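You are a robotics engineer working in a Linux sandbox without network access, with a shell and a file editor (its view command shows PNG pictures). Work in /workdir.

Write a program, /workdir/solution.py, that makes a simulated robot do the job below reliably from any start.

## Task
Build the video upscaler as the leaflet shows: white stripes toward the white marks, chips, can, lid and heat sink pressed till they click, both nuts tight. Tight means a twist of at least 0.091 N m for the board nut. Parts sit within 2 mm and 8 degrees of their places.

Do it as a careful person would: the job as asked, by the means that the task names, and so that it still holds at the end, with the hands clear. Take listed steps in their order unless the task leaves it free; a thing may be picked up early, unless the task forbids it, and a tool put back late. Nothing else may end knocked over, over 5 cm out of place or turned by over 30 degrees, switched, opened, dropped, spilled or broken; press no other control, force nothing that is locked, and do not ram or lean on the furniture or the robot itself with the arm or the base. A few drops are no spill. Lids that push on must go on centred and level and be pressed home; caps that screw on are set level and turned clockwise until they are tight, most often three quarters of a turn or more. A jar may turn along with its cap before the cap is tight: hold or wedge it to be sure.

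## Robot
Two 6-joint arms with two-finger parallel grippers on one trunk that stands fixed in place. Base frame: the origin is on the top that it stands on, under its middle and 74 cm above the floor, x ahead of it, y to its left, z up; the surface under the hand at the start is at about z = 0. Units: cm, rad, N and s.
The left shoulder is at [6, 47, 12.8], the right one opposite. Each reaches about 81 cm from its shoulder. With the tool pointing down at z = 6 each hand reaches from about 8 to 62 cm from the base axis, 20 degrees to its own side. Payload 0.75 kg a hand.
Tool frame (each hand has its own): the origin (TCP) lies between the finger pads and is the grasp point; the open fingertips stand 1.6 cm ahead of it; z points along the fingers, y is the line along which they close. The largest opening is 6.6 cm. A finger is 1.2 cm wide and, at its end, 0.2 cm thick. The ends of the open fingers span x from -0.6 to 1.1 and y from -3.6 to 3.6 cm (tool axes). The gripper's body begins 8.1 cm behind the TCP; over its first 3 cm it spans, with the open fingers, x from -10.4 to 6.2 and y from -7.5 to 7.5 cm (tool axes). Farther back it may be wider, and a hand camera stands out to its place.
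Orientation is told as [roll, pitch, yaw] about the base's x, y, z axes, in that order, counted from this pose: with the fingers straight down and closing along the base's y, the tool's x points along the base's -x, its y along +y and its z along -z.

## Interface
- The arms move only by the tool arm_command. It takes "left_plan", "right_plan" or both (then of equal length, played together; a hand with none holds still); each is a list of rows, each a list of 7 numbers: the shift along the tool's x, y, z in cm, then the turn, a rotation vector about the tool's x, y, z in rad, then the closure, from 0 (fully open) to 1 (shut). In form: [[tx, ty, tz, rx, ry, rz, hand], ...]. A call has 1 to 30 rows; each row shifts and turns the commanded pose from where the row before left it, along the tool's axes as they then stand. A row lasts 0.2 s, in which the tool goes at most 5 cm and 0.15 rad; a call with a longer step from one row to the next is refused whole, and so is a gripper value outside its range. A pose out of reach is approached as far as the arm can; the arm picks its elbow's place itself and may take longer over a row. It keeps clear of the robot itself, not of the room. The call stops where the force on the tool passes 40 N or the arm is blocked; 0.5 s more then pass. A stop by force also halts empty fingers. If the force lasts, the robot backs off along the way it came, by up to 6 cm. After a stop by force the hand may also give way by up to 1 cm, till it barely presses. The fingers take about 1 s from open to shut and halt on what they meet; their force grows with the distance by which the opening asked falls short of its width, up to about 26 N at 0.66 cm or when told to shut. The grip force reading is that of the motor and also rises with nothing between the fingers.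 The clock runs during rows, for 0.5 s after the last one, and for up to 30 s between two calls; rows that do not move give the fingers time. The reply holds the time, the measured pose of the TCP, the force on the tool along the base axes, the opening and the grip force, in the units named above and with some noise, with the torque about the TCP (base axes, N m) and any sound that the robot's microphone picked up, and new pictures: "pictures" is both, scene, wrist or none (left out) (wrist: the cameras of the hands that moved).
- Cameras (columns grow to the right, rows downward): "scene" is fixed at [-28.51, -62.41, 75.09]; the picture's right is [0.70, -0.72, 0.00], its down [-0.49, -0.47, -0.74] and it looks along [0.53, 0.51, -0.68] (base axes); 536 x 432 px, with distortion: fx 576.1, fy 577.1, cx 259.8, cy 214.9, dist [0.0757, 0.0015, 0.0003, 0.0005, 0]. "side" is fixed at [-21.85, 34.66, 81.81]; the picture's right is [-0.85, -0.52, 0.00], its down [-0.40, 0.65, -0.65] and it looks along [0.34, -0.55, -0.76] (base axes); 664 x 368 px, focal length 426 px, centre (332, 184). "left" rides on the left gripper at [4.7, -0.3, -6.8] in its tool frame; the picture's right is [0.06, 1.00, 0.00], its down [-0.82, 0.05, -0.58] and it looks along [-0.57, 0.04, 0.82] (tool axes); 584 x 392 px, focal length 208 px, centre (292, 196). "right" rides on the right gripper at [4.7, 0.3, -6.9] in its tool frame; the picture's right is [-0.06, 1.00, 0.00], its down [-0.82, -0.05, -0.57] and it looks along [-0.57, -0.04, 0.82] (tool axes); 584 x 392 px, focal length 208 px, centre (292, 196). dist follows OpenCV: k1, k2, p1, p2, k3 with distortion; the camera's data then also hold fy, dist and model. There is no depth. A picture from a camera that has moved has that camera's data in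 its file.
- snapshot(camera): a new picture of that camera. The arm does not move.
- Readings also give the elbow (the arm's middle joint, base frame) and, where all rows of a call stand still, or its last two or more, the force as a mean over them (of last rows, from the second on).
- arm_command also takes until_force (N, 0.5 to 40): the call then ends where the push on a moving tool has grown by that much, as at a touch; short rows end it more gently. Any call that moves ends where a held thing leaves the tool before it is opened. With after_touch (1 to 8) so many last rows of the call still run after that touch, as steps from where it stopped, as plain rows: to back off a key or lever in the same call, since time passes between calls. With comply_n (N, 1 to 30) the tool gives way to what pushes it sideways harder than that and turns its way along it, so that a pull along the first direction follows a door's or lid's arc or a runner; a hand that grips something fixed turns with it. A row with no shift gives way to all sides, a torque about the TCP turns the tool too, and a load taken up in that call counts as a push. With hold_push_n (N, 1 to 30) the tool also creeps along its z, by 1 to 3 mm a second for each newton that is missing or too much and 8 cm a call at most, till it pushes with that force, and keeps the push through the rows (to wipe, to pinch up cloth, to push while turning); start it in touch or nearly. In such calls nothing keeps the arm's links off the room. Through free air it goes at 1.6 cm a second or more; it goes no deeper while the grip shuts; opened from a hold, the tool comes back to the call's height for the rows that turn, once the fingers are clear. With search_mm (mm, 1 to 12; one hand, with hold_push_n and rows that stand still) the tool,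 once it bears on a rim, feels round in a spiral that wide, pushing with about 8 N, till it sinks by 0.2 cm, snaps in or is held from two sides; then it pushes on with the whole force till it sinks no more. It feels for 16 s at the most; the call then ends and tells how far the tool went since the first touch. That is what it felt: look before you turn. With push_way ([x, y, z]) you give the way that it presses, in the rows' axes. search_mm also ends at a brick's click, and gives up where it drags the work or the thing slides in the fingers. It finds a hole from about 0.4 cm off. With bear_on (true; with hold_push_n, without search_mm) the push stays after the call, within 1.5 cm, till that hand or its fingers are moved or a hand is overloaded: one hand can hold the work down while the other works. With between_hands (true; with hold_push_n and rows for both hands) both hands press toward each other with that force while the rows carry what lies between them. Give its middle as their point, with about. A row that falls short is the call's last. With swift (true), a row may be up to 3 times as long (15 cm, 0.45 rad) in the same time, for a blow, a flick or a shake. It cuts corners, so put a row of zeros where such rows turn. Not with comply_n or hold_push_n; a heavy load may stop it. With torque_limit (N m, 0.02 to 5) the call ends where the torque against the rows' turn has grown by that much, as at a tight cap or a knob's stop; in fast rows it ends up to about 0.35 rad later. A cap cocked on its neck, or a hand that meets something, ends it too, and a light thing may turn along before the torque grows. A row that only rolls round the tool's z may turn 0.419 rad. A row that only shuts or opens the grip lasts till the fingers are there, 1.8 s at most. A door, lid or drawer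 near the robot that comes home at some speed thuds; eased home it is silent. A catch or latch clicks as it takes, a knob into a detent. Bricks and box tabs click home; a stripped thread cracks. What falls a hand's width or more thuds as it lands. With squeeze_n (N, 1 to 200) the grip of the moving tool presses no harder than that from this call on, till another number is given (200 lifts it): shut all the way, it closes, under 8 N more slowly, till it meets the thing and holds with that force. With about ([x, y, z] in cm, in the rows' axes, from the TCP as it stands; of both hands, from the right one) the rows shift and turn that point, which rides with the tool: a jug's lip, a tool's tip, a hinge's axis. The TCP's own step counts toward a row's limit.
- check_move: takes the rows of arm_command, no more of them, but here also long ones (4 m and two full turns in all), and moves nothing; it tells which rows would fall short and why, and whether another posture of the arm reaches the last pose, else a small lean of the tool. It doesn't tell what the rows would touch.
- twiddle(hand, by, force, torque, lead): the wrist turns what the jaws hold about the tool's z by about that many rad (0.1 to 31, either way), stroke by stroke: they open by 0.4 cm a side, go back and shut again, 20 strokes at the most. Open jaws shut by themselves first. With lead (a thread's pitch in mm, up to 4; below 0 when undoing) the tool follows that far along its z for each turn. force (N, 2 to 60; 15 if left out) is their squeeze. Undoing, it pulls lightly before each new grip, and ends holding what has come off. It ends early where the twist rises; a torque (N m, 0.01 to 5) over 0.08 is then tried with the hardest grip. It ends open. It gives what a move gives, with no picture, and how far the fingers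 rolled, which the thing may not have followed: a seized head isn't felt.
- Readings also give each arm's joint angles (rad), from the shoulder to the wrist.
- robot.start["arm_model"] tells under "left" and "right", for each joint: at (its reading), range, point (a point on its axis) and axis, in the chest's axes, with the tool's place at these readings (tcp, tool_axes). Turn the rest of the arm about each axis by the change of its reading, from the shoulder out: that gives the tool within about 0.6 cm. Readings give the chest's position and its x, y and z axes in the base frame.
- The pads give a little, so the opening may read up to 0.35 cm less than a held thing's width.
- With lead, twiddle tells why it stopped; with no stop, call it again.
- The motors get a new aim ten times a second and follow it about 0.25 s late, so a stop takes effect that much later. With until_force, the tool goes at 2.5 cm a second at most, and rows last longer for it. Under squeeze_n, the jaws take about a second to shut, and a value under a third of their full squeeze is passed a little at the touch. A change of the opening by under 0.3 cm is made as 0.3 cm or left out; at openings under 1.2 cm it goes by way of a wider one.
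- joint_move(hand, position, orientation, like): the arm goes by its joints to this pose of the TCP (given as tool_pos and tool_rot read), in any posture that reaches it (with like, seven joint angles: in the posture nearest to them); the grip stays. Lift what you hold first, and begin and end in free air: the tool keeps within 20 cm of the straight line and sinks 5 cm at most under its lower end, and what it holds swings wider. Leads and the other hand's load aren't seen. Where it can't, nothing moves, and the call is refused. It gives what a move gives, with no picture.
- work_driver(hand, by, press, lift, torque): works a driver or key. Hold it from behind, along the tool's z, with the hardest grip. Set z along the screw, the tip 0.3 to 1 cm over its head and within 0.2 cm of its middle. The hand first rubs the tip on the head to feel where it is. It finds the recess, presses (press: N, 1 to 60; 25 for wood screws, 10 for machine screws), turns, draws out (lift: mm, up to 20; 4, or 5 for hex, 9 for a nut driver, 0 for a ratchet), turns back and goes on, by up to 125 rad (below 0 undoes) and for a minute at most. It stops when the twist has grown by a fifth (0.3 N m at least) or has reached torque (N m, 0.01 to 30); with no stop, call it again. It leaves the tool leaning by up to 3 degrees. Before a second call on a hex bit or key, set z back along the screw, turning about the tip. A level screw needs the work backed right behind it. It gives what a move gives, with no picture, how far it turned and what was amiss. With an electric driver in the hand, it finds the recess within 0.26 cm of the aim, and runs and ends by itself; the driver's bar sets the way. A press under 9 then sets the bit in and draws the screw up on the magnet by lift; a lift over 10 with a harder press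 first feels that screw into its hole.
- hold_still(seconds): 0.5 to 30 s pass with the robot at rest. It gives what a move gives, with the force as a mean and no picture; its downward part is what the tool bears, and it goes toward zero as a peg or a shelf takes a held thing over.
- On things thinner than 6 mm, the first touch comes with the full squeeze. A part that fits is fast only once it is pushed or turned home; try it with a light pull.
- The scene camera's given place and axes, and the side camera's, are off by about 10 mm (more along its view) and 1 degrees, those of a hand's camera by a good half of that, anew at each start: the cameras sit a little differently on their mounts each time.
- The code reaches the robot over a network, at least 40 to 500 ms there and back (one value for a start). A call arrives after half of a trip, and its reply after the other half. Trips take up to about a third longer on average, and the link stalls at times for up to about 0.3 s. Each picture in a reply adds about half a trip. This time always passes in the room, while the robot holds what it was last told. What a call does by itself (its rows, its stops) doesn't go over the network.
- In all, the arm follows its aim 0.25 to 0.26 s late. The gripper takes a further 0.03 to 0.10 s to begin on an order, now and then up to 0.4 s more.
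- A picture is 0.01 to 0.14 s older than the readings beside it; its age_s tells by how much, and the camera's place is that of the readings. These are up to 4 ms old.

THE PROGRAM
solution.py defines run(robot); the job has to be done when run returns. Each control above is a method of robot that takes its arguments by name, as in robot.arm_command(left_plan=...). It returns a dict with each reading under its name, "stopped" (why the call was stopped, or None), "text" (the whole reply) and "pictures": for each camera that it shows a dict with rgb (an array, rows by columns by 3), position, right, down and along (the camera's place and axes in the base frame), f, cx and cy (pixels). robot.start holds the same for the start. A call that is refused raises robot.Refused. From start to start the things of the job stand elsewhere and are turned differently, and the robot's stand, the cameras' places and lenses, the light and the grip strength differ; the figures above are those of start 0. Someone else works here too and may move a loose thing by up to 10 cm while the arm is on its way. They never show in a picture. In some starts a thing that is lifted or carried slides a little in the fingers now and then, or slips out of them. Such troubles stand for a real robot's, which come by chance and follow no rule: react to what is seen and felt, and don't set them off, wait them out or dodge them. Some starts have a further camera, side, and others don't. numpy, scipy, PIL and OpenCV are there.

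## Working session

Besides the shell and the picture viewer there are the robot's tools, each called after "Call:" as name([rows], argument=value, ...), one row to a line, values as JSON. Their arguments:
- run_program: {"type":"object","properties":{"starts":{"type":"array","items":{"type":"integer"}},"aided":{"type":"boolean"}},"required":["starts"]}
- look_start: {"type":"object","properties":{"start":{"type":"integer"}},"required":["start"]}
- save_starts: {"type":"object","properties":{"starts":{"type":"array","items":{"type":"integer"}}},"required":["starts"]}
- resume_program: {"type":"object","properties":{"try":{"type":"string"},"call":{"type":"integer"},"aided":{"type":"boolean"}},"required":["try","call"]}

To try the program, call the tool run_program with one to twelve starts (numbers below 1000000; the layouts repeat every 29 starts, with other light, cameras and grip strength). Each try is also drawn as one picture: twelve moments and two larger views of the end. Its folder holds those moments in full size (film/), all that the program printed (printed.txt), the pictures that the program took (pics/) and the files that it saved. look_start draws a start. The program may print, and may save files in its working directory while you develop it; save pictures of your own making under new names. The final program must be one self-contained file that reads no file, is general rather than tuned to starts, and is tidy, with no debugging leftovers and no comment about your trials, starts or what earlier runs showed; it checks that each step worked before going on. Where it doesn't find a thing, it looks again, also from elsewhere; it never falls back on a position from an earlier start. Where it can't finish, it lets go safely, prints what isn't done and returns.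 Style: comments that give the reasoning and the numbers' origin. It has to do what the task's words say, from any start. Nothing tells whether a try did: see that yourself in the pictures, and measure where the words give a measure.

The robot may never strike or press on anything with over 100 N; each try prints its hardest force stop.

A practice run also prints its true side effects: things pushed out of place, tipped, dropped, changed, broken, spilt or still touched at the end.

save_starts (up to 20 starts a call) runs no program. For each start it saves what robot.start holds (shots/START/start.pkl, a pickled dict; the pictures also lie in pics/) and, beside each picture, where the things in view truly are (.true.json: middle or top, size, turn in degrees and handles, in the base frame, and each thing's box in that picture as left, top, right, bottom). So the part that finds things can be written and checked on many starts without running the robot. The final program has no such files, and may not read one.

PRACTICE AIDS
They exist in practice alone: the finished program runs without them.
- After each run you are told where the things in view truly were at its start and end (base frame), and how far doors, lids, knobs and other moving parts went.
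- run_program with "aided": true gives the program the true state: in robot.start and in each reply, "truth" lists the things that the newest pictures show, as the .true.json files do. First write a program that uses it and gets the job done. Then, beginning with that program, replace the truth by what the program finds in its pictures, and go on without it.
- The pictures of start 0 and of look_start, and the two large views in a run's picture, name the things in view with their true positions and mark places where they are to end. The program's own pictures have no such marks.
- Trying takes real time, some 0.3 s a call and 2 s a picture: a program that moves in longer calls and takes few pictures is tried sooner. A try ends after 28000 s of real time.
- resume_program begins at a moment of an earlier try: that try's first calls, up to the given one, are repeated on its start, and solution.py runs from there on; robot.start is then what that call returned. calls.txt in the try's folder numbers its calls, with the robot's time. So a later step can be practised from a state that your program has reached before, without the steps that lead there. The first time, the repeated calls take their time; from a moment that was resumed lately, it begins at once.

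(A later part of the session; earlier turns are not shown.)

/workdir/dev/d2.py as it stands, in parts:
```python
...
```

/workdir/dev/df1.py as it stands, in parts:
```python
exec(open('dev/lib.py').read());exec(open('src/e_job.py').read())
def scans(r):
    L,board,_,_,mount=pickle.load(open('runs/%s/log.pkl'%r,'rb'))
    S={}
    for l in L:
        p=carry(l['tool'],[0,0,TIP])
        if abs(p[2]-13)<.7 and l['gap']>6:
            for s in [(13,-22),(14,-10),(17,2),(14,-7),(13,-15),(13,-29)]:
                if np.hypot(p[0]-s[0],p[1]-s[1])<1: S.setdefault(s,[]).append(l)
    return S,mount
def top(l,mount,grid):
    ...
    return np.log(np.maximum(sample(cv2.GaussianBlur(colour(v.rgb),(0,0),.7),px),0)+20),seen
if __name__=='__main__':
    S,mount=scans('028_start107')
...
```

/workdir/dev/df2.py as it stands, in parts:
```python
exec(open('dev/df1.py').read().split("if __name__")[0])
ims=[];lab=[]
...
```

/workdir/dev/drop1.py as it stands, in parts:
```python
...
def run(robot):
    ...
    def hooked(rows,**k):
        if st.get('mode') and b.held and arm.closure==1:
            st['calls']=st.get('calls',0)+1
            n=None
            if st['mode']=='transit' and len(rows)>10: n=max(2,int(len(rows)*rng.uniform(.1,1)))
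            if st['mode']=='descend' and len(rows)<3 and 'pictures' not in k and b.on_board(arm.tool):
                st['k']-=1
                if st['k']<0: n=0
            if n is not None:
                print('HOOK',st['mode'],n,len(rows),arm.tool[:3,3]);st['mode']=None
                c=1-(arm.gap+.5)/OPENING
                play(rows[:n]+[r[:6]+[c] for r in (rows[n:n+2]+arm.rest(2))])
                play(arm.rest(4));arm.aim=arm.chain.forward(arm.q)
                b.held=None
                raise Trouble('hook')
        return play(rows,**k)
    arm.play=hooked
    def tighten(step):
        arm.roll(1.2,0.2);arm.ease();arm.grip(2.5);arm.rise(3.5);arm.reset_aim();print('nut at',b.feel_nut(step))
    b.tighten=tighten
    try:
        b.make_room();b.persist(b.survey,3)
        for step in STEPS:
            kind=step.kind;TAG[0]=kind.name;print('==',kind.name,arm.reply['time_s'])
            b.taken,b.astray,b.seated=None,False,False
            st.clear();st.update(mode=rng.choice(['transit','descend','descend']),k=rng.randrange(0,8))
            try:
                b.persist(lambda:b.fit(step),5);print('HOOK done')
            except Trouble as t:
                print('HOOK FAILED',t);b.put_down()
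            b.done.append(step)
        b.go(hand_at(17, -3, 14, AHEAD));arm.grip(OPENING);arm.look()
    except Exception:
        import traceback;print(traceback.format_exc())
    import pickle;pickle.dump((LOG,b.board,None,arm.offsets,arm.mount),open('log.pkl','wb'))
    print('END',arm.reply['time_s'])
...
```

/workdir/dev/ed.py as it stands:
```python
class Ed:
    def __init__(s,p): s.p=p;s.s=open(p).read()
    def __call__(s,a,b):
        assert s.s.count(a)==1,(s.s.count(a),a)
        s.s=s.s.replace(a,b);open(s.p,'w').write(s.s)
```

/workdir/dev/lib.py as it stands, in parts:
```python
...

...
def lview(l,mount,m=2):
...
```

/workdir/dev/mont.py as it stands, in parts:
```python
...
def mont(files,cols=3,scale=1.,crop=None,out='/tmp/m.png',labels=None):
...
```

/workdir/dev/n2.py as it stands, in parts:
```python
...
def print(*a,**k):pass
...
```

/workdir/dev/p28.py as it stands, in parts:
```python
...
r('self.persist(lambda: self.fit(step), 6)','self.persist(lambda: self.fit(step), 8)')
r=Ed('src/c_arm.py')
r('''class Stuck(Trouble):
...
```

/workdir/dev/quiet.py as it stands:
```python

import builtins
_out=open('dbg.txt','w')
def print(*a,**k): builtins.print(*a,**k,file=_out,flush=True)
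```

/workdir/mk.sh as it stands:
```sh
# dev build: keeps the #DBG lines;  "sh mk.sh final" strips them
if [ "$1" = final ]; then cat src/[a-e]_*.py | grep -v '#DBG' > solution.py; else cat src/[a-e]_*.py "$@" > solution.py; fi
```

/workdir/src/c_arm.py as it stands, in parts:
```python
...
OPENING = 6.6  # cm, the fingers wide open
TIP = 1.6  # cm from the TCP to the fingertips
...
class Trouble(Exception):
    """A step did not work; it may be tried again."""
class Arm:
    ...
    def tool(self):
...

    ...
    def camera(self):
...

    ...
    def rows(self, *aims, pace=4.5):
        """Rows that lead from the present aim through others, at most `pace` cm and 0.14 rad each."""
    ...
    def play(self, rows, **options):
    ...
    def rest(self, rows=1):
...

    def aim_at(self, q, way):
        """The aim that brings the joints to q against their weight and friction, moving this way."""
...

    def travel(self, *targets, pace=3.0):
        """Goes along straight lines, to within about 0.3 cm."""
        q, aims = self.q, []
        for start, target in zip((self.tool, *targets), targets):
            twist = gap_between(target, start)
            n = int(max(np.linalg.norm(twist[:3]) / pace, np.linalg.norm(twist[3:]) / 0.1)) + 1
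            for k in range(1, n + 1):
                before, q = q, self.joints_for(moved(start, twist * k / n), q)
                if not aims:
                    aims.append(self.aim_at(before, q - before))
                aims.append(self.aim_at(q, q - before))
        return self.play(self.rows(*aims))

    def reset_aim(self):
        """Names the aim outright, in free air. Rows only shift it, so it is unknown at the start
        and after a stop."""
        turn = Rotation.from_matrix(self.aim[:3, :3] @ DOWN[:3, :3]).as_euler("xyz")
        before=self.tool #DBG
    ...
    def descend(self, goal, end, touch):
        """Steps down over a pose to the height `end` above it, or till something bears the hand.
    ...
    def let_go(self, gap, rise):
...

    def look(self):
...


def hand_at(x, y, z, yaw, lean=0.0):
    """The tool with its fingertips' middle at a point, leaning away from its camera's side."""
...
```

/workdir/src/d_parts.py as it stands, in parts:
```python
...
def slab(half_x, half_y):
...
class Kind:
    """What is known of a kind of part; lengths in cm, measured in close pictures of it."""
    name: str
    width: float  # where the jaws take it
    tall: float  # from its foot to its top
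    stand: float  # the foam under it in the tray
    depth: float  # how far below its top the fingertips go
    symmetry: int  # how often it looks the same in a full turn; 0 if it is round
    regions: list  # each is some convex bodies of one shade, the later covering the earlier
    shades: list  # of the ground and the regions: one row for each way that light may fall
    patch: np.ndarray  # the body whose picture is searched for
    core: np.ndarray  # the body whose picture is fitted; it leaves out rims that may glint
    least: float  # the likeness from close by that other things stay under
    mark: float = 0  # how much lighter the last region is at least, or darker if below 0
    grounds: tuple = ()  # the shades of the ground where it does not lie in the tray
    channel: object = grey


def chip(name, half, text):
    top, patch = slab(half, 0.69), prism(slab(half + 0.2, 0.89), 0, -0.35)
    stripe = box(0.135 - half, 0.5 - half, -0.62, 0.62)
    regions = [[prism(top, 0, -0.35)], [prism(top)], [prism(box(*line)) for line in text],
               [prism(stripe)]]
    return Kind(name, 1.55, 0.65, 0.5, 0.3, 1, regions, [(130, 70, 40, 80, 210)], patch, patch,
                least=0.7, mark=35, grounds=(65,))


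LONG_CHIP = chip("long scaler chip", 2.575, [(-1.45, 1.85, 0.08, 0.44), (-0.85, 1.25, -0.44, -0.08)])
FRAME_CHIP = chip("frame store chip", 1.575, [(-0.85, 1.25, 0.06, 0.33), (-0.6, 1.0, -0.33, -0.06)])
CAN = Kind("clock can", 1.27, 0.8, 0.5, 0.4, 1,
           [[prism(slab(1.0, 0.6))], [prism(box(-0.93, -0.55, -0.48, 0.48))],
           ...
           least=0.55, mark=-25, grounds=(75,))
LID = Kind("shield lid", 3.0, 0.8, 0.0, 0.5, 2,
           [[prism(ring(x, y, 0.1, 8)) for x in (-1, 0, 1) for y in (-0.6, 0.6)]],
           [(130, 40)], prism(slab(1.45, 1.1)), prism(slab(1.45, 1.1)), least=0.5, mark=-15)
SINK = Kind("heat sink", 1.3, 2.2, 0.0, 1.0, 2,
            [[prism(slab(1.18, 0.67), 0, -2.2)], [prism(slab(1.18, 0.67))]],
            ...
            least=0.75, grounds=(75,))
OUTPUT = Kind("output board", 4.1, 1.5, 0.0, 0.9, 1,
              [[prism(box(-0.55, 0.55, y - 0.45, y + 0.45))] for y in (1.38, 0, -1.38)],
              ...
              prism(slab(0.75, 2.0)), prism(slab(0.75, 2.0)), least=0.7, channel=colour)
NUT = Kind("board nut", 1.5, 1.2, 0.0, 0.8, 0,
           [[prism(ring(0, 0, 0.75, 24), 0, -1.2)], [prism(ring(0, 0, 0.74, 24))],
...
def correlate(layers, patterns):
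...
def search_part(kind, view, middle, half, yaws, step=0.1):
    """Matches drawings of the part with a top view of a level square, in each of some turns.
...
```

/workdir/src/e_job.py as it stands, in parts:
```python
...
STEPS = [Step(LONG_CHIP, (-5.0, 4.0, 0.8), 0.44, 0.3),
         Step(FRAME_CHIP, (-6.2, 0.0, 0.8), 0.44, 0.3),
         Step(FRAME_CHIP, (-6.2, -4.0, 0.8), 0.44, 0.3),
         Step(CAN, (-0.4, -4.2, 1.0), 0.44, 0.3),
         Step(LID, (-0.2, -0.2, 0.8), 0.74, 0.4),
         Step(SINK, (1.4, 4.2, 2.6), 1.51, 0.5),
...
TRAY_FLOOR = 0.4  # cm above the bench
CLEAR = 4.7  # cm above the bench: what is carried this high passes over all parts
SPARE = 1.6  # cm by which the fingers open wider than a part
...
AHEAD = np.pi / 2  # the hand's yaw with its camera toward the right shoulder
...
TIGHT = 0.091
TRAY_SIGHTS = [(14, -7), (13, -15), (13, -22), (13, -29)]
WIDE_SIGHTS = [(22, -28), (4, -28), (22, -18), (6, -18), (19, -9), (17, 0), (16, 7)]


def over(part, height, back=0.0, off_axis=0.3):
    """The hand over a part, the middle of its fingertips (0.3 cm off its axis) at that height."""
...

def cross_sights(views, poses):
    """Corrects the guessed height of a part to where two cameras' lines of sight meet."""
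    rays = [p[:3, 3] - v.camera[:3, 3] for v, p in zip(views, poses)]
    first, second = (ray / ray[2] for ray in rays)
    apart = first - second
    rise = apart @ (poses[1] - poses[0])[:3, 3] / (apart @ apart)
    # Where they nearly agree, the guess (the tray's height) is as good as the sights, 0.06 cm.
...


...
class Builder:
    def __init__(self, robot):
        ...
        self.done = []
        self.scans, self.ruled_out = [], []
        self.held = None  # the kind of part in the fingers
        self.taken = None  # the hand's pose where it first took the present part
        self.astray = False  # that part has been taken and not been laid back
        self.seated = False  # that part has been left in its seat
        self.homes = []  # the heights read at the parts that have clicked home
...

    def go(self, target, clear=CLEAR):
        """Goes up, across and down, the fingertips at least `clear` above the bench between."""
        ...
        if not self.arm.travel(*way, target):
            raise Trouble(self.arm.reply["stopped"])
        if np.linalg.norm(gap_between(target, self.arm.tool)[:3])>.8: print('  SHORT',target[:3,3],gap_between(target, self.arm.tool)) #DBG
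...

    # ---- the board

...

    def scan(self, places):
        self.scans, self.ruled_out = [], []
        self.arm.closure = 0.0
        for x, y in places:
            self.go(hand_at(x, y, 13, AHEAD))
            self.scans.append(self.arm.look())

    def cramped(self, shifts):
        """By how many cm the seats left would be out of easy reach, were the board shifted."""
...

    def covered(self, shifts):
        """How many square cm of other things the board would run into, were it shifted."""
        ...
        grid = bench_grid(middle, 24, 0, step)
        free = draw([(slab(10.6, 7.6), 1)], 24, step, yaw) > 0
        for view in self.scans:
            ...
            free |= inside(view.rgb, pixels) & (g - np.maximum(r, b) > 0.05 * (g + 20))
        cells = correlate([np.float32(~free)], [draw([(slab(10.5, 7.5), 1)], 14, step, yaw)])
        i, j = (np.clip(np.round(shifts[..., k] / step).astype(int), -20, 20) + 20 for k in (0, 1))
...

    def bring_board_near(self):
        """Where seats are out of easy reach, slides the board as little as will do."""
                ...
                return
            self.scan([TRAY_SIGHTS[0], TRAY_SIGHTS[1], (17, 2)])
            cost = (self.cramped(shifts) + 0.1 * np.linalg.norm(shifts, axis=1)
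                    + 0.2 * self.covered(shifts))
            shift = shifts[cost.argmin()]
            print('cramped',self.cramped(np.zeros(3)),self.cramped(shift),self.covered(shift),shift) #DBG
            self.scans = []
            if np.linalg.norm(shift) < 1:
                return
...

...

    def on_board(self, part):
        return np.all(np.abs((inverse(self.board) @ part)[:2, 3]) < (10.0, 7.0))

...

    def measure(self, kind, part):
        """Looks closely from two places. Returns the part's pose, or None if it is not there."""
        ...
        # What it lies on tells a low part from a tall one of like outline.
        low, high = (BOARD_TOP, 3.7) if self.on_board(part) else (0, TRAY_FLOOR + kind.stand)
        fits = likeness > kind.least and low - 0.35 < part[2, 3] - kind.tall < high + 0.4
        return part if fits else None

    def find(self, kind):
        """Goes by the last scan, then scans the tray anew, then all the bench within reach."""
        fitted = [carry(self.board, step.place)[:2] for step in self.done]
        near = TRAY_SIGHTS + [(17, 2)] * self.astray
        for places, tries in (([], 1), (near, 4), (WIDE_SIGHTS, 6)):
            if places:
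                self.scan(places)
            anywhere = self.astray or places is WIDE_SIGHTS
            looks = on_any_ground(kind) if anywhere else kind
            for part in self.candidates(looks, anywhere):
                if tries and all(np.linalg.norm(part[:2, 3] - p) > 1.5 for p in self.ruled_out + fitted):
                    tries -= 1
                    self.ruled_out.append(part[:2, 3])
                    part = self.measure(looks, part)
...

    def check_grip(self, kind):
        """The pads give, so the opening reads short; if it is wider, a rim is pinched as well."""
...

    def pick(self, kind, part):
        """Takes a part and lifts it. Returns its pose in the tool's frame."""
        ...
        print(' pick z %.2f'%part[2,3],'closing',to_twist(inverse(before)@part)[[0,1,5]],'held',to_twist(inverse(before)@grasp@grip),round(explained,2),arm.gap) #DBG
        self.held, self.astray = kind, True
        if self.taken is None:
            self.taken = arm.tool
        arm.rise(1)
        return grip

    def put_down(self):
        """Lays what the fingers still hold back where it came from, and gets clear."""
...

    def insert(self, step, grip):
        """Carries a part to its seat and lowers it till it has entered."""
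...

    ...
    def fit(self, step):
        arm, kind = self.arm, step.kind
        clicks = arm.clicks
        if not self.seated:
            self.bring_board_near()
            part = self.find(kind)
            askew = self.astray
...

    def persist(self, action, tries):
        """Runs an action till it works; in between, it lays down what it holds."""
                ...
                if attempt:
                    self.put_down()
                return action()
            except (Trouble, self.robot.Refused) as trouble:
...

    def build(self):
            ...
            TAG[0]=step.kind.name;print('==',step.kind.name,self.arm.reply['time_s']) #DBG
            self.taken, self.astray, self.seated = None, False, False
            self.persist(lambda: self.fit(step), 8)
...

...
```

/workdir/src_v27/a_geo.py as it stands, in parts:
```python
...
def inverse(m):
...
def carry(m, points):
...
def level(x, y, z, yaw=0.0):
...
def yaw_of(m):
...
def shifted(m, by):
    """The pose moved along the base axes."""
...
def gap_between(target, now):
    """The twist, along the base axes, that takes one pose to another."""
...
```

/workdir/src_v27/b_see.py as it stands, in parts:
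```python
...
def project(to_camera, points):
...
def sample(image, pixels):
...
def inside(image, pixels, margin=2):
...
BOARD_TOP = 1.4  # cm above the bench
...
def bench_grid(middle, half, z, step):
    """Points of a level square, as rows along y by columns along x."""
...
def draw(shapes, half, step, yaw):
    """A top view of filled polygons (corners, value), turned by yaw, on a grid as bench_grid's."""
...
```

View /workdir/m.png

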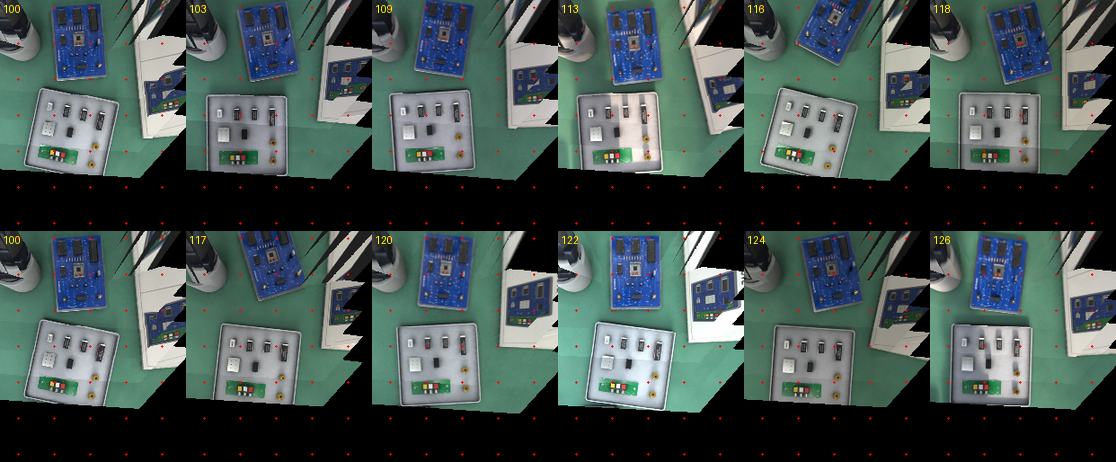

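```bash
cd /workdir; cat > dev/df3.py <<'E'
exec(open('dev/df1.py').read().split("if __name__")[0])
ims=[];ds=[]
k=np.ones((3,3),np.uint8)
for r in ('029_start103','029_start107','029_start118','029_start122'):
    S,mount=scans(r);board=pickle.load(open('runs/%s/log.pkl'%r,'rb'))[1]
    grid=bench_grid(board[:2,3]+(0,3),9,2.0,.15)
    (a,sa),(b,sb)=top(S[(14,-7)][0],mount,grid),top(S[(14,-7)][1],mount,grid)
    b-=np.median(b-a)
    d=np.maximum(b-cv2.dilate(a,k),cv2.erode(a,k)-b).max(axis=2)*(sa&sb)
    ims+=[np.uint8(np.clip(np.exp(b)-20,0,255)*sb[...,None])[::-1]];ds+=[np.uint8(np.clip(d*1000,0,255))[::-1,:,None].repeat(3,2)]
    l=S[(17,2)][1];v=lview(l,mount)
    for g in (130,65,40):
        K=replace(LONG_CHIP,shades=[(g,70,40,80,210)])
        f=search_part(K,v,(*(board@STEPS[0].seat)[:2,3],2.35),2,yaw_of(board)+np.arange(-.1,.11,.05))[0]
        print(r,g,round(f[0],2),(inverse(board@STEPS[0].seat)@f[1])[:3,3])
mont(ims+ds,4,2,out='m.png')
E
python3 dev/df3.py; grep -A12 -m1 HOOK runs/029_start118/dbg.txt | cut -c1-200
```

```text
029_start103 130 0.45 [ 0.008 -0.51   0.147]
029_start103 65 0.52 [0.018 0.098 0.148]
029_start103 40 0.47 [0.018 0.098 0.148]
029_start107 130 0.43 [ 0.079 -0.603  0.138]
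029_start107 65 0.49 [ 0.    -0.     0.139]
029_start107 40 0.45 [ 0.    -0.     0.139]
029_start118 130 0.52 [0.027 0.096 0.133]
029_start118 65 0.76 [0.027 0.096 0.133]
029_start118 40 0.7 [0.027 0.096 0.133]
029_start122 130 0.45 [0.003 0.1   0.148]
029_start122 65 0.55 [0.003 0.1   0.148]
029_start122 40 0.48 [0.003 0.1   0.148]
HOOK descend 0 1 [22.313  5.131  4.166]
Trouble: hook
  TRUTH 83.0 [('upscal', [18.4, -0.2, 1.7], -75.0, 0), ('long s', [21.0, 5.7, 2.0], -75.0, 0)]
  reset [-0.061 -0.129 -0.346 -0.009  0.001 -0.   ] None
 cand long scaler chip 
 cand long scaler chip 0.79 [22.2  5.4] -72 | 0.73 [22.2  5.4] -72 | 0.61 [ 11.5 -20.1] -90 | 0.60 [ 14.6 -30.4] -175 | 0.60 [ 11.5 -20.2] -90
 recog 0.53 167 0.64 [22.248  5.495  2.45 ] -75.0
 recog 0.52 68 0.24 [ 11.492 -18.669   1.55 ] 90.4
 recog 0.68 88 0.66 [ 14.582 -30.192   1.55 ] 178.5
 recog 0.67 76 0.59 [ 14.2  -30.15   1.55] 179.1
 recog 0.64 77 0.69 [ 14.922 -30.162   0.376] 179.6
 recog 0.54 174 0.72 [ 16.077 -20.145   1.55 ] -90.2
 cand long scaler chip 0.76 [22.2  5.3] -72 | 0.74 [22.2  5.4] -72 | 0.70 [22.2  5.5] -72 | 0.62 [ 16.2 -20.1] -90 | 0.60 [ 16.  -20.2] -90
```

View /workdir/m.png

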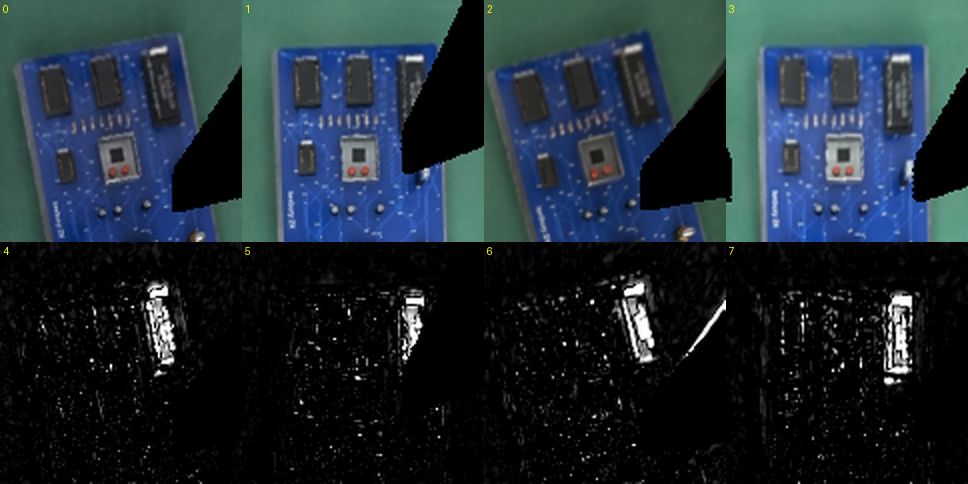

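```bash
cd /workdir; cat > dev/mv.py <<'E'
import pickle,glob,sys,numpy as np
for r in sorted(sum([glob.glob('runs/%s*'%a) for a in sys.argv[1:]],[])):
    try: L=pickle.load(open(r+'/log.pkl','rb'))[0]
    except Exception: continue
    last={};out=[]
    for l in L:
        for u in l['truth'] or []:
            n=u['name'];c=np.array(u['centre'])
            if n in('frame store chip','board nut'): continue
            if n in last and np.linalg.norm(c-last[n])>1.2 and l['tag']!=n: out.append('%s t%d(%s) %s->%s'%(n[:8],l['t'],l['tag'][:5],last[n],c)) if not (c[1]>-10 and last[n][1]>-10 and n not in('upscaler board','leaflet')) else 0
            last[n]=c
            if l['tag']==n and 'first'+n not in last: last['first'+n]=c
        for u in l['truth'] or []:
            n=u['name'];c=np.array(u['centre'])
            if l['tag']==n and l['gap']>2.5 and 'first'+n in last and c[1]<-12 and 1.2<np.linalg.norm((c-last['first'+n])[:2]): out.append('SELF %s t%d %s->%s'%(n[:8],l['t'],last['first'+n],c));last['first'+n]=c
    if out: print(r[5:],out[:4])
E
python3 dev/mv.py 024 025 027
```

```text
024_start101 ['upscaler t67(long ) [18.9  3.2  1.7]->[18.4 -0.3  1.7]', 'upscaler t1220(end) [18.4 -0.4  1.7]->[19.   2.8  1.7]']
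024_start104 ['upscaler t73(long ) [18.1  4.2  1.7]->[18.1  0.7  1.7]', 'upscaler t1223(end) [18.2  0.8  1.7]->[18.5  4.1  1.7]']
024_start105 ['upscaler t64(long ) [16.1  4.7  1.7]->[17.1  0.3  1.7]', 'upscaler t1105(end) [16.9  0.4  1.7]->[16.4  4.7  1.7]']
024_start106 ['upscaler t64(long ) [18.9  4.7  1.7]->[18.8  0.3  1.7]', 'upscaler t1141(end) [18.6  0.2  1.7]->[19.   4.5  1.7]']
024_start107 ['leaflet t140(frame) [41.1  2.  13.3]->[42.6  1.9 13.3]']
024_start111 ['upscaler t79(long ) [18.5  1.4  1.7]->[19.7 -1.4  1.7]', 'upscaler t1287(end) [19.4 -1.6  1.7]->[18.6  1.1  1.7]']
024_start114 ['upscaler t68(long ) [13.7  7.4  1.7]->[16.6  1.3  1.7]', 'upscaler t1056(end) [16.7  1.1  1.7]->[14.   6.9  1.7]']
024_start116 ['upscaler t62(long ) [17.9  5.4  1.7]->[17.2 -0.4  1.7]', 'upscaler t1429(end) [17.4  0.1  1.7]->[18.3  5.5  1.7]']
025_start100 ['upscaler t1083(board) [15.3 -0.2  2. ]->[ 17.3 -10.5   2.4]', 'output b t1083(board) [16.  -6.8  3.4]->[ 18.9 -17.    4.2]', 'clock ca t1083(board) [11.1 -0.1  2.3]->[ 13.2 -11.1   2.9]', 'shield l t1083(board) [15.1  0.   2.2]->[ 17.1 -10.4   2.6]']
025_start102 ['upscaler t67(long ) [13.9  4.3  1.7]->[16.4  0.3  1.7]', 'upscaler t1103(end) [16.5  0.6  1.7]->[14.3  4.4  1.7]']
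025_start103 ['upscaler t1370(board) [16.3  0.2  1.7]->[16.   1.6  1.7]', 'upscaler t1450(board) [16.   1.5  1.9]->[ 11.8 -21.7   3. ]', 'output b t1450(board) [17.5 -5.   3.4]->[ 13.8 -28.1   4. ]', 'long sca t1450(board) [18.7  7.4  2. ]->[ 14.1 -15.7   3.7]']
025_start109 ['upscaler t64(long ) [15.4  1.2  1.7]->[17.6  0.5  1.7]']
025_start112 ['upscaler t75(long ) [15.  -0.2  1.7]->[16.9 -0.2  1.7]', 'SELF output b t588 [ 11.  -31.5   1.1]->[ 10.2 -25.8   1.1]']
025_start115 ['upscaler t65(long ) [18.3  5.1  1.7]->[17.9 -0.2  1.7]', 'upscaler t1011(end) [17.9  0.   1.7]->[18.5  5.   1.7]']
025_start116 ['upscaler t62(long ) [17.9  5.4  1.7]->[16.7 -0.5  1.7]', 'upscaler t1147(end) [16.6 -0.4  1.7]->[17.7  5.1  1.7]']
025_start117 ['upscaler t73(long ) [17.3  3.8  1.7]->[16.5  0.4  1.7]', 'upscaler t1486(end) [16.7  0.2  1.7]->[17.6  3.3  1.7]']
025_start119 ['upscaler t62(long ) [18.8  2.   1.7]->[18.5  0.4  1.7]']
027_start117 ['upscaler t72(long ) [17.3  3.8  1.7]->[16.5  0.4  1.7]', 'heat sin t242(frame) [ 12.9 -25.5   1.5]->[ 15.9 -27.6   1.5]', 'chip tra t1115(board) [ 13.1 -25.9   0.7]->[ 10.  -13.1   2.7]']
027_start121 ['upscaler t1468(board) [17.   1.7  1.7]->[17.6  2.8  1.7]']
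027_start125 ['upscaler t81(long ) [13.3 10.1  1.7]->[15.9  1.3  1.7]', 'upscaler t1316(end) [15.6  0.7  1.7]->[13.9  9.6  1.7]']
027_start126 ['upscaler t64(long ) [15.2 -1.   1.7]->[17.4 -1.1  1.7]']
027_start127 ['upscaler t67(long ) [16.3  3.7  1.7]->[18.4  0.   1.7]', 'upscaler t1014(end) [18.2  0.3  1.7]->[16.2  4.2  1.7]']
```

```bash
cd /workdir; cat > dev/p29.py <<'E'
import sys;sys.path.insert(0,'dev')
from ed import Ed
r=Ed('src/d_parts.py')
r('''def on_any_ground(kind):''','''def top_view(view, grid, channel=colour):
    """A picture's values at a grid of points, and which of these points it shows."""
    pixels = project(inverse(view.camera), grid)
    seen = inside(view.rgb, pixels) & (sample(view.hidden, pixels) == 0)
    return np.maximum(sample(channel(view.rgb), pixels), 0), seen


def bare_bench(views, grid):
    """Which points of a grid show the bench's green mat in some view."""
    bare = False
    for view in views:
        top, seen = top_view(view, grid)
        r, g, b = cv2.split(top)
        bare = bare | seen & (g - np.maximum(r, b) > 0.05 * (g + 20))
    return bare


def find_changes(before, after, grid):
    """The patches that differ between two scans, each point as the nearest camera sees it.

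    Returns each as (weight, pose), with the pose's x along the patch.
    """
    change, nearest = np.zeros(grid.shape[:2], np.float32), np.full(grid.shape[:2], np.inf)
    for old, new in zip(before, after):
        (a, seen), (b, seen_now) = top_view(old, grid), top_view(new, grid)
        a, b = (cv2.GaussianBlur(np.log(top + 20), (0, 0), 0.6) for top in (a, b))
        seen = cv2.erode(np.uint8(seen & seen_now), None, iterations=3) > 0
        b -= np.median((b - a)[seen])  # the exposure changes from picture to picture
        distance = np.linalg.norm(grid - new.camera[:3, 3], axis=-1)
        use = seen & (distance < nearest)
        # A shade counts as new only where no neighbouring point had it.
        change[use] = np.maximum(b - cv2.dilate(a, None), cv2.erode(a, None) - b).max(axis=2)[use]
        nearest[use] = distance[use]
    change = cv2.GaussianBlur(np.clip(change - 0.1, 0, 0.3), (0, 0), 1.5)
    find_changes.dbg=change #DBG
    count, labels = cv2.connectedComponents(np.uint8(change > 0.05))
    patches = []
    for label in range(1, count):
        points, weights = grid[labels == label], change[labels == label]
        if len(points) > 30:
            (xx, xy), (_, yy) = np.cov(points[:, :2].T, aweights=weights)
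            patches.append((weights.sum(), level(*np.average(points, 0, weights),
                                                 np.arctan2(2 * xy, xx - yy) / 2)))
    return patches


def on_any_ground(kind):''')
r('''    pixels = project(inverse(view.camera), grid)
    unseen = (~inside(view.rgb, pixels) | (sample(view.hidden, pixels) > 0)).astype(np.float32)
    top = cv2.GaussianBlur(sample(kind.channel(view.rgb), pixels), (0, 0), 0.04 / step)
    layers = np.array(cv2.split(np.log((np.maximum(top, 0) + 20) / 100)))
''','''    top, seen = top_view(view, grid, kind.channel)
    layers = np.array(cv2.split(np.log((cv2.GaussianBlur(top, (0, 0), 0.04 / step) + 20) / 100)))
''')
r('''        scores.append(np.max(likeness, axis=0) * (correlate([unseen], [mask]) < 0.1 * mask.sum()))''',
'''        whole = correlate([np.float32(seen)], [mask]) > 0.9 * mask.sum()
        scores.append(np.max(likeness, axis=0) * whole)''')
E
python3 dev/p29.py; cat > dev/df4.py <<'E'
exec(open('dev/df1.py').read().split("def top(")[0])
ims=[];lab=[]
for r in ('028_start100','028_start103','028_start105','028_start106','028_start107'):
    L,board,_,_,mount=pickle.load(open('runs/%s/log.pkl'%r,'rb'))
    off=board[:2,3]-[u for l in L for u in l['truth'] or [] if 'upsc' in u['name']][0]['centre'][:2]
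    idx=[i for i,l in enumerate(L) if np.linalg.norm(carry(l['tool'],[0,0,TIP])-(17,2,13))<1 and l['gap']>6 and l['tag']!='survey']
    grid=bench_grid((16,-13),27,.7,.15)[:,55:-40]
    on=np.all(np.abs(carry(inverse(board),grid)[...,:2])<(9.8,6.8),axis=-1);grid[on,2]=2.0
    for i,j in zip(idx,idx[1:]):
        A,B=[[lview(l,mount) for l in L[k:k+5]] for k in (i,j)]
        if len(B)<5 or any(np.linalg.norm((a.camera-b.camera)[:3,3])>1 for a,b in zip(A,B)): continue
        P=sorted(find_changes(A,B,grid),key=lambda p:-p[0])
        T={tuple(u['centre']):u for l in L[j:j+5] for u in l['truth'] or [] if u['name']==L[j]['tag']}
        T0={tuple(u['centre']) for l in L[i:i+5] for u in l['truth'] or []}
        T=[(u['centre'],u['yaw'],u['tilt']) for c,u in T.items() if c not in T0]
        print(r[-3:],L[j]['tag'][:8],T,' | '.join('%.0f %s %d'%(w,(p[:2,3]-off).round(1),np.degrees(yaw_of(p))) for w,p in P[:4]))
E
python3 dev/df4.py
```

```text
100 frame st [] 73 [ 16.2 -11.4] 35 | 42 [ 12.1 -19.1] 80 | 4 [29.5 13.7] 59
100 frame st [] 56 [ 17.2 -12.6] -22 | 44 [ 16.7 -20. ] 80 | 23 [31.6 11. ] 59
100 clock ca [] 36 [31.9 11. ] 58 | 6 [  9. -14.] -81 | 4 [  8.  -17.5] -77
100 shield l [] 181 [14.  -3.2] -77 | 7 [  8.6 -22.8] -66
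100 heat sin [([16.3, -11.8, 1.9], -91.0, 37)] 80 [ 13.  -24.5] 71 | 19 [31.6 11.2] 59 | 12 [ 16.8 -12.6] -11 | 12 [ 16.9 -14. ] -9
100 output b [([13.6, -16.1, 2.0], -91.0, 2)] 589 [ 13.4 -16. ] -4 | 420 [  9.9 -30.8] -11 | 34 [31.8 11. ] 58
100 board nu [([16.7, -16.8, 2.0], -81.0, 2)] 51 [ 17.1 -16.3] 88 | 42 [ 18.7 -33.4] -88 | 9 [ 10.1 -14.1] 8 | 5 [ 13.8 -14.1] 0
100 board nu [] 42 [ 19.7 -28.2] 89 | 37 [ 15.  -13.4] -23 | 17 [ 19.3 -14. ] -59 | 9 [ 16.6 -11.2] -66
103 frame st [([12.7, -19.3, 1.2], -90.0, 0)] 4 [ 12.6 -18. ] -4
103 frame st [([12.1, 4.9, 2.0], -83.0, 18)] 48 [12.4  5. ] -79 | 43 [ 12.6 -19.5] -89
103 clock ca [([3.4, -8.9, 0.4], -32.0, 180)] 46 [ 3.6 -8.6] -50 | 10 [  3.9 -18.8] 65
103 shield l [([14.8, -1.6, 2.3], -79.0, 12)] 187 [14.6 -1.3] -79 | 46 [  4.9 -25.4] 71 | 18 [34.3 10. ] 59
103 heat sin [([20.7, -0.4, 3.0], -81.0, 0)] 92 [21.  -0.1] -88 | 89 [  9.9 -25. ] 81 | 24 [34.2 10.3] 60 | 14 [29.9  9.9] 60
103 output b [([17.8, -7.4, 3.2], -81.0, 39)] 726 [17.8 -5.8] 16 | 439 [  8.4 -31.7] 0
103 board nu [([22.9, -12.4, 0.6], -106.0, 0)] 77 [ 22.7 -11.6] -87 | 50 [ 17.5 -26.8] -87
103 board nu [([23.3, -12.3, 0.6], -104.0, 0), ([19.2, -10.9, 0.7], -24.0, 90)] 196 [ 20.3 -11.6] 16 | 49 [ 17.5 -32.1] 86
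105 frame st [([15.2, -8.2, 0.3], 122.0, 180)] 70 [15.3 -8.2] -61 | 42 [ 15.4 -18.2] -89
105 frame st [([12.3, -9.0, 0.3], -95.0, 0)] 69 [12.4 -9. ] 86 | 43 [ 10.7 -18.3] -89
105 clock ca [([11.0, 3.0, 1.8], 78.0, 180)] 35 [11.1  2.8] 83 | 10 [  6.7 -17.7] 43
105 shield l [([8.6, -17.8, 1.3], 75.0, 161)] 68 [  8.6 -17.2] 50 | 8 [  9.1 -24.1] -87 | 4 [  7.3 -22.1] -7
105 heat sin [([14.9, -15.0, 1.5], -93.0, 0)] 98 [ 15.2 -14.9] 79 | 76 [ 13.  -23.5] 85
105 output b [([11.0, -17.3, 2.6], -103.0, 22)] 585 [ 11.8 -16.5] -16 | 431 [ 11.4 -30.3] 3 | 36 [35.7 11.3] 61
105 board nu [] 59 [ 23.  -15.2] 89 | 49 [35.4 11.2] 61 | 39 [ 20.4 -25.4] -86
105 board nu [] 49 [10.3 -5.8] 67 | 38 [ 20.6 -30.6] 85
106 clock ca [([6.7, -16.5, 0.8], 168.0, 0)] 206 [  3.4 -24.3] 86 | 149 [ 24.5 -25.5] 86 | 69 [15.6  3. ] 61 | 68 [ 11. -32.] -3
106 shield l [([12.7, -9.1, 0.4], -71.0, 0)] 180 [12.7 -9. ] -80 | 21 [36.6 12.4] 59 | 16 [  7.2 -25.9] -9 | 5 [  9.3 -24.9] 88
106 heat sin [([21.9, 0.1, 2.5], -96.0, 0)] 102 [22.   0.5] 74 | 78 [ 13.2 -24.8] 84 | 3 [18.8 12.8] 54
106 output b [([14.3, -18.3, 1.9], -95.0, 0)] 703 [ 14.4 -17.8] -5 | 418 [ 11.1 -31.4] -2 | 15 [36.7 12.8] 58
106 board nu [([20.0, -25.6, 1.2], -87.0, 42)] 76 [ 20.2 -26.3] -77
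106 board nu [([15.1, -12.2, 0.7], -115.0, 90)] 43 [ 15.  -12.1] 65 | 38 [ 20.1 -32.7] 87
107 frame st [([7.6, -11.0, 0.3], -65.0, 180)] 78 [  7.7 -10.8] -67 | 43 [  8.3 -19.3] 89
107 frame st [([13.8, -2.5, 2.0], -95.0, 18)] 74 [14.1 -2.4] 79 | 41 [ 13.  -19.3] -88
107 clock ca [([8.7, -4.4, 0.6], 117.0, 90)] 49 [ 9.3 -3.9] -37 | 16 [  4.4 -18.4] 58 | 5 [14.8 -3.2] 81
107 shield l [([6.1, -17.1, 0.8], -130.0, 180)] 42 [  7.  -16.3] 81 | 31 [  5.2 -25.3] 27 | 7 [  4. -17.] 71
107 heat sin [([15.3, -20.3, 1.1], -7.0, 90)] 129 [ 15.2 -20. ] -20 | 82 [ 10.4 -24.6] 72 | 3 [35.  13.6] 68
107 output b [([13.9, -16.4, 2.0], -94.0, 2)] 569 [ 13.8 -16.2] -2 | 415 [  8.6 -31.2] 0 | 4 [35.2 13.7] 67 | 3 [33.9 10.9] 65
107 board nu [([18.2, -32.1, 1.0], -89.0, 0)] 5 [31.4 12.6] 65
107 board nu [([19.4, -20.0, 1.0], -83.0, 0)] 44 [ 19.2 -19.8] -81 | 33 [ 17.8 -27. ] 72 | 14 [34.6 12.5] 67
```

```bash
cd /workdir; grep -h SHORT runs/027*/dbg.txt | cut -c1-120 | head; grep -c SHORT runs/027*/dbg.txt | tr '\n' ' ' | sed 's/runs.027_start//g;s/.dbg.txt//g'; cat > dev/p30.py <<'E'
import sys;sys.path.insert(0,'dev')
from ed import Ed
r=Ed('src/c_arm.py')
r('''        return self.play(self.rows(*aims))

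    def reset_aim(self):
        """Names the aim outright, in free air. Rows only shift it, so it is unknown at the start
        and after a stop."""
''','''        if not self.play(self.rows(*aims)):
            return False
        miss = gap_between(targets[-1], self.tool)
        if np.linalg.norm(miss[:3])>.8: print('  SHORT',targets[-1][:3,3],miss) #DBG
        if np.linalg.norm(miss[:3]) < 2.5 and np.linalg.norm(miss[3:]) < 0.12:
            return True
        self.reset_aim()  # the robot has cut rows short, so later ones would go astray
        return False

    def reset_aim(self):
        """Names the aim outright, in free air. Rows only shift it, so it is unknown at the start
        and after a stop."""
        self.aim = self.aim_at(self.q, np.zeros(6))
''')
r=Ed('src/e_job.py')
a=open('src/e_job.py').read()
def part(s,e): return a[a.index(s):a.index(e)]
r('''TRAY_SIGHTS = [(14, -7), (13, -15), (13, -22), (13, -29)]
WIDE_SIGHTS = [(22, -28), (4, -28), (22, -18), (6, -18), (19, -9), (17, 0), (16, 7)]
''','''SIGHTS = [(17, 2), (14, -7), (13, -15), (13, -22), (13, -29), (24, -35)]
MORE_SIGHTS = [(22, -28), (4, -28), (22, -18), (6, -18), (19, -9), (16, 7)]
''')
r(part("        self.scans, self.ruled_out = [], []\n        self.held","        self.seated = False  # that"),
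'''        self.scans = []  # the bench as it was before the present part was taken
        self.held = None  # the kind of part in the fingers
        self.taken = None  # where the present part was last taken from
        self.laid = None  # where it has been laid down since
''')
r(part('''            raise Trouble(self.arm.reply["stopped"])''','''    # ---- the board'''),
'''            raise Trouble(self.arm.reply["stopped"] or "the hand does not get where it should")

''')
r(part('    def scan(','    def cramped('),'''    def scan(self, places):
        self.arm.closure, views = 0.0, []
        for x, y in places:
            self.go(hand_at(x, y, 13, AHEAD))
            views.append(self.arm.look())
        return views

''')
r('def covered(self, shifts):','def covered(self, views, shifts):')
r(part('        free = draw([(slab(10.6','        cells = correlate'),
'''        free = bare_bench(views, grid) | (draw([(slab(10.6, 7.6), 1)], 24, step, yaw) > 0)
''')
r('self.scan([TRAY_SIGHTS[0], TRAY_SIGHTS[1], (17, 2)])','views = self.scan(SIGHTS[2::-1])')
r('0.2 * self.covered(shifts))','0.2 * self.covered(views, shifts))')
r('self.covered(shift),shift) #DBG\n            self.scans = []\n','self.covered(views,shift),shift) #DBG\n')
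r(part('    def on_board(','    def measure('),'''    def on_board(self, points):
        return np.all(np.abs(carry(inverse(self.board), points)[..., :2]) < (9.8, 6.8), axis=-1)

    def candidates(self, kind, views):
        """Where the views show something like the part off the board, the likeliest first."""
        turns = np.arange(-1.5, 1.6, 0.15) - AHEAD if kind.symmetry else [-AHEAD]
        found = []
        for view in views:
            middle = (*view.camera[:2, 3] + (0, 4), TRAY_FLOOR + kind.stand + kind.tall)
            found += [(likeness, part)
                      for likeness, part in search_part(kind, view, middle, 16, turns)
                      if likeness > kind.least - 0.2 and in_the_open(part)
                      and not self.on_board(part[:3, 3])]
        found.sort(key=lambda f: -f[0])
        print(' cand',kind.name,' | '.join('%.2f %s %d'%(s,P[:2,3].round(1),np.degrees(yaw_of(P))) for s,P in found[:5])) #DBG
        return [part for _, part in found]

''')
r('''        low, high = (BOARD_TOP, 3.7) if self.on_board(part) else (0, TRAY_FLOOR + kind.stand)
        fits = likeness > kind.least and low - 0.35 < part[2, 3] - kind.tall < high + 0.4
        return part if fits else None
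''','''        grounded = -0.35 < part[2, 3] - kind.tall < TRAY_FLOOR + kind.stand + 0.4
        return part if likeness > kind.least and grounded else None
''')
r(part('    def find(self','    def check_grip('),'''    def find(self, kind):
        """Looks for a part in the tray; then, as it may have been moved, on all the bench."""
        for looks, places, tries in ((kind, [], 2), (on_any_ground(kind), MORE_SIGHTS, 6)):
            self.scans, tried = self.scan(SIGHTS), []
            for part in self.candidates(looks, self.scans + self.scan(places)):
                if len(tried) < tries and all(np.linalg.norm(part[:2, 3] - p) > 1.5 for p in tried):
                    tried.append(part[:2, 3])
                    part = self.measure(looks, part)
                    if part is not None:
                        return part
        raise Trouble("the %s is not to be seen" % kind.name)

''')
r('''        self.held, self.astray = kind, True
        if self.taken is None:
            self.taken = arm.tool
''','''        self.held, self.taken = kind, part
''')
r(part('    def put_down(','    def insert('),'''    # ---- parts that have slid or slipped out

    def find_stray(self):
        """Where the bench has changed since the part was taken, at half a part's height."""
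        grid = bench_grid((16, -13), 27, 0.7, 0.15)
        grid[self.on_board(grid), 2] = BOARD_TOP + 0.6
        # The place that it has left has changed too, and counts only if no other has.
        spots = [(weight * (1 if np.linalg.norm((spot - self.taken)[:2, 3]) > 2 else 0.2), spot)
                 for weight, spot in find_changes(self.scans, self.scan(SIGHTS), grid)
                 if in_the_open(spot)]
        print(' changes',' | '.join('%.0f %s %d'%(s,P[:3,3].round(1),np.degrees(yaw_of(P))) for s,P in sorted(spots,key=lambda s:-s[0])[:4])) #DBG
        return max(spots + [(2, self.taken)], key=lambda s: s[0])[1]

    def fetch(self, kind):
        """Takes up a stray part however it lies: the jaws shut ever lower till they have it."""
        arm, spot = self.arm, self.find_stray()
        yaw = yaw_of(spot) + np.pi / 2 * (kind.width > kind.length)
        # The gripper's long side keeps away from the trunk, and farther out from the leaflet.
        first = -AHEAD - (2.1 if spot[0, 3] < 20 else 1.05)
        bench = over(level(*spot[:2, 3], 0, first + (yaw - first) % np.pi), 0)
        top = spot[2, 3] + kind.tall + 0.7
        opening, caught = max(kind.width, kind.tall) + SPARE + 0.4, False
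        arm.closure = 1 - opening / OPENING
        self.go(shifted(bench, (0, 0, top + 1.2)))
        for height in np.arange(top, 0.1, -0.22):
            borne = arm.descend(bench, height, top) > height + 0.15
            arm.grip(0)
            print('  fetch',round(height,2),borne,arm.gap) #DBG
            if borne or caught and arm.gap > 0.5:
                break
            caught = arm.gap > 0.5  # only by its top edge, so they go a step lower
            arm.grip(opening)
        if not any(-0.35 < arm.gap - size < 0.08 for size in (kind.width, kind.length, kind.tall)):
            raise Trouble("the fingers do not get hold of the stray %s" % kind.name)
        self.held = kind
        self.lay_down()

    def lay_down(self):
        """Lays the held part on bare bench; crosswise, so it can be taken whichever way round."""
        arm, kind, step = self.arm, self.held, 0.5
        grid = bench_grid((30, -34), 14, 0, step)
        room = step * cv2.distanceTransform(np.uint8(bare_bench(self.scans, grid)), cv2.DIST_L2, 5)
        worth = np.minimum(room, 6.5) - 0.2 * np.linalg.norm(grid - (30, -34, 0), axis=-1)
        x, y, _ = grid.reshape(-1, 3)[worth.argmax()]
        self.go(hand_at(x, y, kind.tall + 1.5, 0), CLEAR + kind.tall)
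        arm.descend(hand_at(x, y, 0, 0), 0.1, kind.tall + 1.5)
        across = abs(arm.gap - kind.width) < 0.35
        self.held, self.laid = None, level(x + 0.3, y, kind.tall, np.pi if across else -AHEAD)
        print(' laid',x,y,arm.gap) #DBG
        arm.let_go(arm.gap + SPARE, 3)

    def find_laid(self, kind):
        laid, self.laid = self.laid, None
        views = self.scan(SIGHTS)
        part = self.measure(on_any_ground(kind), laid)
        if part is None:
            raise Trouble("the %s does not lie right side up" % kind.name)
        self.scans = views
        return part

    def back_off(self):
        """Lays down what the fingers still hold, and gets clear."""
        arm = self.arm
        arm.play(arm.rest(1))
        if self.held and arm.gap > 0.5:
            self.lay_down()
        else:
            self.held = None
            arm.let_go(arm.gap + SPARE, 3)
        arm.reset_aim()
        self.go(hand_at(*SIGHTS[1], 13, AHEAD))

    # ---- fitting

''')
r(part('''            self.bring_board_near()
            part = self.find(kind)''','''            clicks = arm.clicks
            self.insert'''),'''            if self.taken is not None and self.laid is None:
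                self.fetch(kind)
            self.bring_board_near()
            grip = self.pick(kind, self.find(kind) if self.laid is None else self.find_laid(kind))
''')
r('''                    self.put_down()
                return''','''                    self.back_off()
                return''')
r('self.taken, self.astray, self.seated = None, False, False','self.taken, self.laid, self.seated = None, None, False')
r('''            self.put_down()
        self.go(hand_at(18, -25''','''            self.back_off()
        self.go(hand_at(18, -25''')
r('''def cross_sights(''','''def in_the_open(part):
    """Not on the leaflet, whose drawings look like the parts, nor against the trunk."""
    x, y = part[:2, 3]
    return (x < 27 or y < -26) and np.hypot(x, y) > 9


def cross_sights(''')
r=Ed('src/d_parts.py')
r('''    tall: float ''','''    length: float  # along the jaws
    tall: float ''')
r('Kind(name, 1.55, 0.65,','Kind(name, 1.55, 2 * half, 0.65,')
r('"clock can", 1.27, 0.8,','"clock can", 1.27, 2.05, 0.8,')
r('"shield lid", 3.0, 0.8,','"shield lid", 3.0, 3.0, 0.8,')
r('"heat sink", 1.3, 2.2,','"heat sink", 1.3, 2.36, 2.2,')
r('"output board", 4.1, 1.5,','"output board", 4.1, 1.5, 1.5,')
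r('"board nut", 1.5, 1.2,','"board nut", 1.5, 1.5, 1.2,')
r=Ed('dev/drop1.py')
r('b.taken,b.astray,b.seated=None,False,False','b.taken,b.laid,b.seated=None,None,False')
r('b.put_down()','b.back_off()')
r('b.on_board(arm.tool)','b.on_board(arm.tool[:3,3])')
r('b.persist(lambda:b.fit(step),5)','b.persist(lambda:b.fit(step),4)')
E
python3 dev/p30.py; python3 - <<'E'
import pickle,glob
s=pickle.load(open('/workdir/shots/0/start.pkl','rb'))
import json
for f in glob.glob('/workdir/shots/0/pics/*scene*.true.json'):
    d=json.load(open(f));d=d if isinstance(d,list) else d[list(d)[0]]
    for u in d: print(u['name'],u.get('size'))
E
grep -n "reset_aim" src/*.py
```

```text
  SHORT [22.451  5.481  5.249] [-0.028  0.449  0.934  0.018 -0.005 -0.003]
  SHORT [20.493 -6.713  6.541] [ 0.625  0.345  0.368  0.009 -0.002 -0.001]
100:0 103:0 117:0 118:0 120:0 121:1 122:0 123:0 124:1 125:0 126:0 127:0 src/c_arm.py:105:        self.reset_aim()  # the robot has cut rows short, so later ones would go astray
src/c_arm.py:108:    def reset_aim(self):
src/e_job.py:113:        self.arm.reset_aim()
src/e_job.py:384:        arm.reset_aim()
src/e_job.py:502:        arm.reset_aim()Traceback (most recent call last):
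  File "<stdin>", line 6, in <module>
TypeError: 'float' object is not iterable
```

```bash
cd /workdir; python3 - <<'E'
import glob,json
for f in glob.glob('/workdir/shots/0/pics/*side*.true.json'):
    d=json.load(open(f));d=[v for v in d.values() if isinstance(v,list)][0]
    for u in d: print(u['name'],u.get('size'))
E
sh mk.sh dev/quiet.py dev/drop1.py; python3 -c "import solution"
```

```text
upscaler board [19.6, 13.6, 3.3]
output board [3.8, 10.6, 1.5]
long scaler chip [5.2, 1.6, 0.7]
frame store chip [3.2, 1.6, 0.7]
frame store chip [3.2, 1.6, 0.7]
clock can [2.0, 1.3, 0.9]
shield lid [3.6, 3.0, 0.8]
heat sink [2.4, 1.3, 2.2]
board nut [1.5, 1.5, 1.2]
board nut [1.5, 1.5, 1.2]
leaflet [42.0, 19.3, 26.5]
chip tray [22.2, 21.2, 1.3]
```

```bash
cd /workdir; sed -i 's/"shield lid", 3.0, 3.0,/"shield lid", 3.0, 3.6,/; s/"clock can", 1.27, 2.05,/"clock can", 1.27, 2.0,/; s/"heat sink", 1.3, 2.36,/"heat sink", 1.3, 2.4,/' src/d_parts.py
python3 - <<'E'
import sys;sys.path.insert(0,'/workdir/dev')
from ed import Ed
r=Ed('/workdir/dev/drop1.py')
r("mode=rng.choice(['transit','descend','descend'])","mode=rng.choice(['transit','descend','descend','slide'])")
r("""            if n is not None:""","""            if st['mode']=='slide' and 'pictures' in k and b.on_board(arm.tool[:3,3]):
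                print('HOOK slide');st['mode']=None;raise Trouble('hook')
            if n is not None:""")
r("b.persist(lambda:b.fit(step),4)","b.persist(lambda:b.fit(step),3)")
r=Ed('/workdir/dev/d2.py')
r("('askew','askew')","('right side','notup'),('get hold','nohold'),('where it should','short')")
E
sh mk.sh dev/quiet.py dev/drop1.py; python3 -c "import solution"
```

```text
(no output)
```

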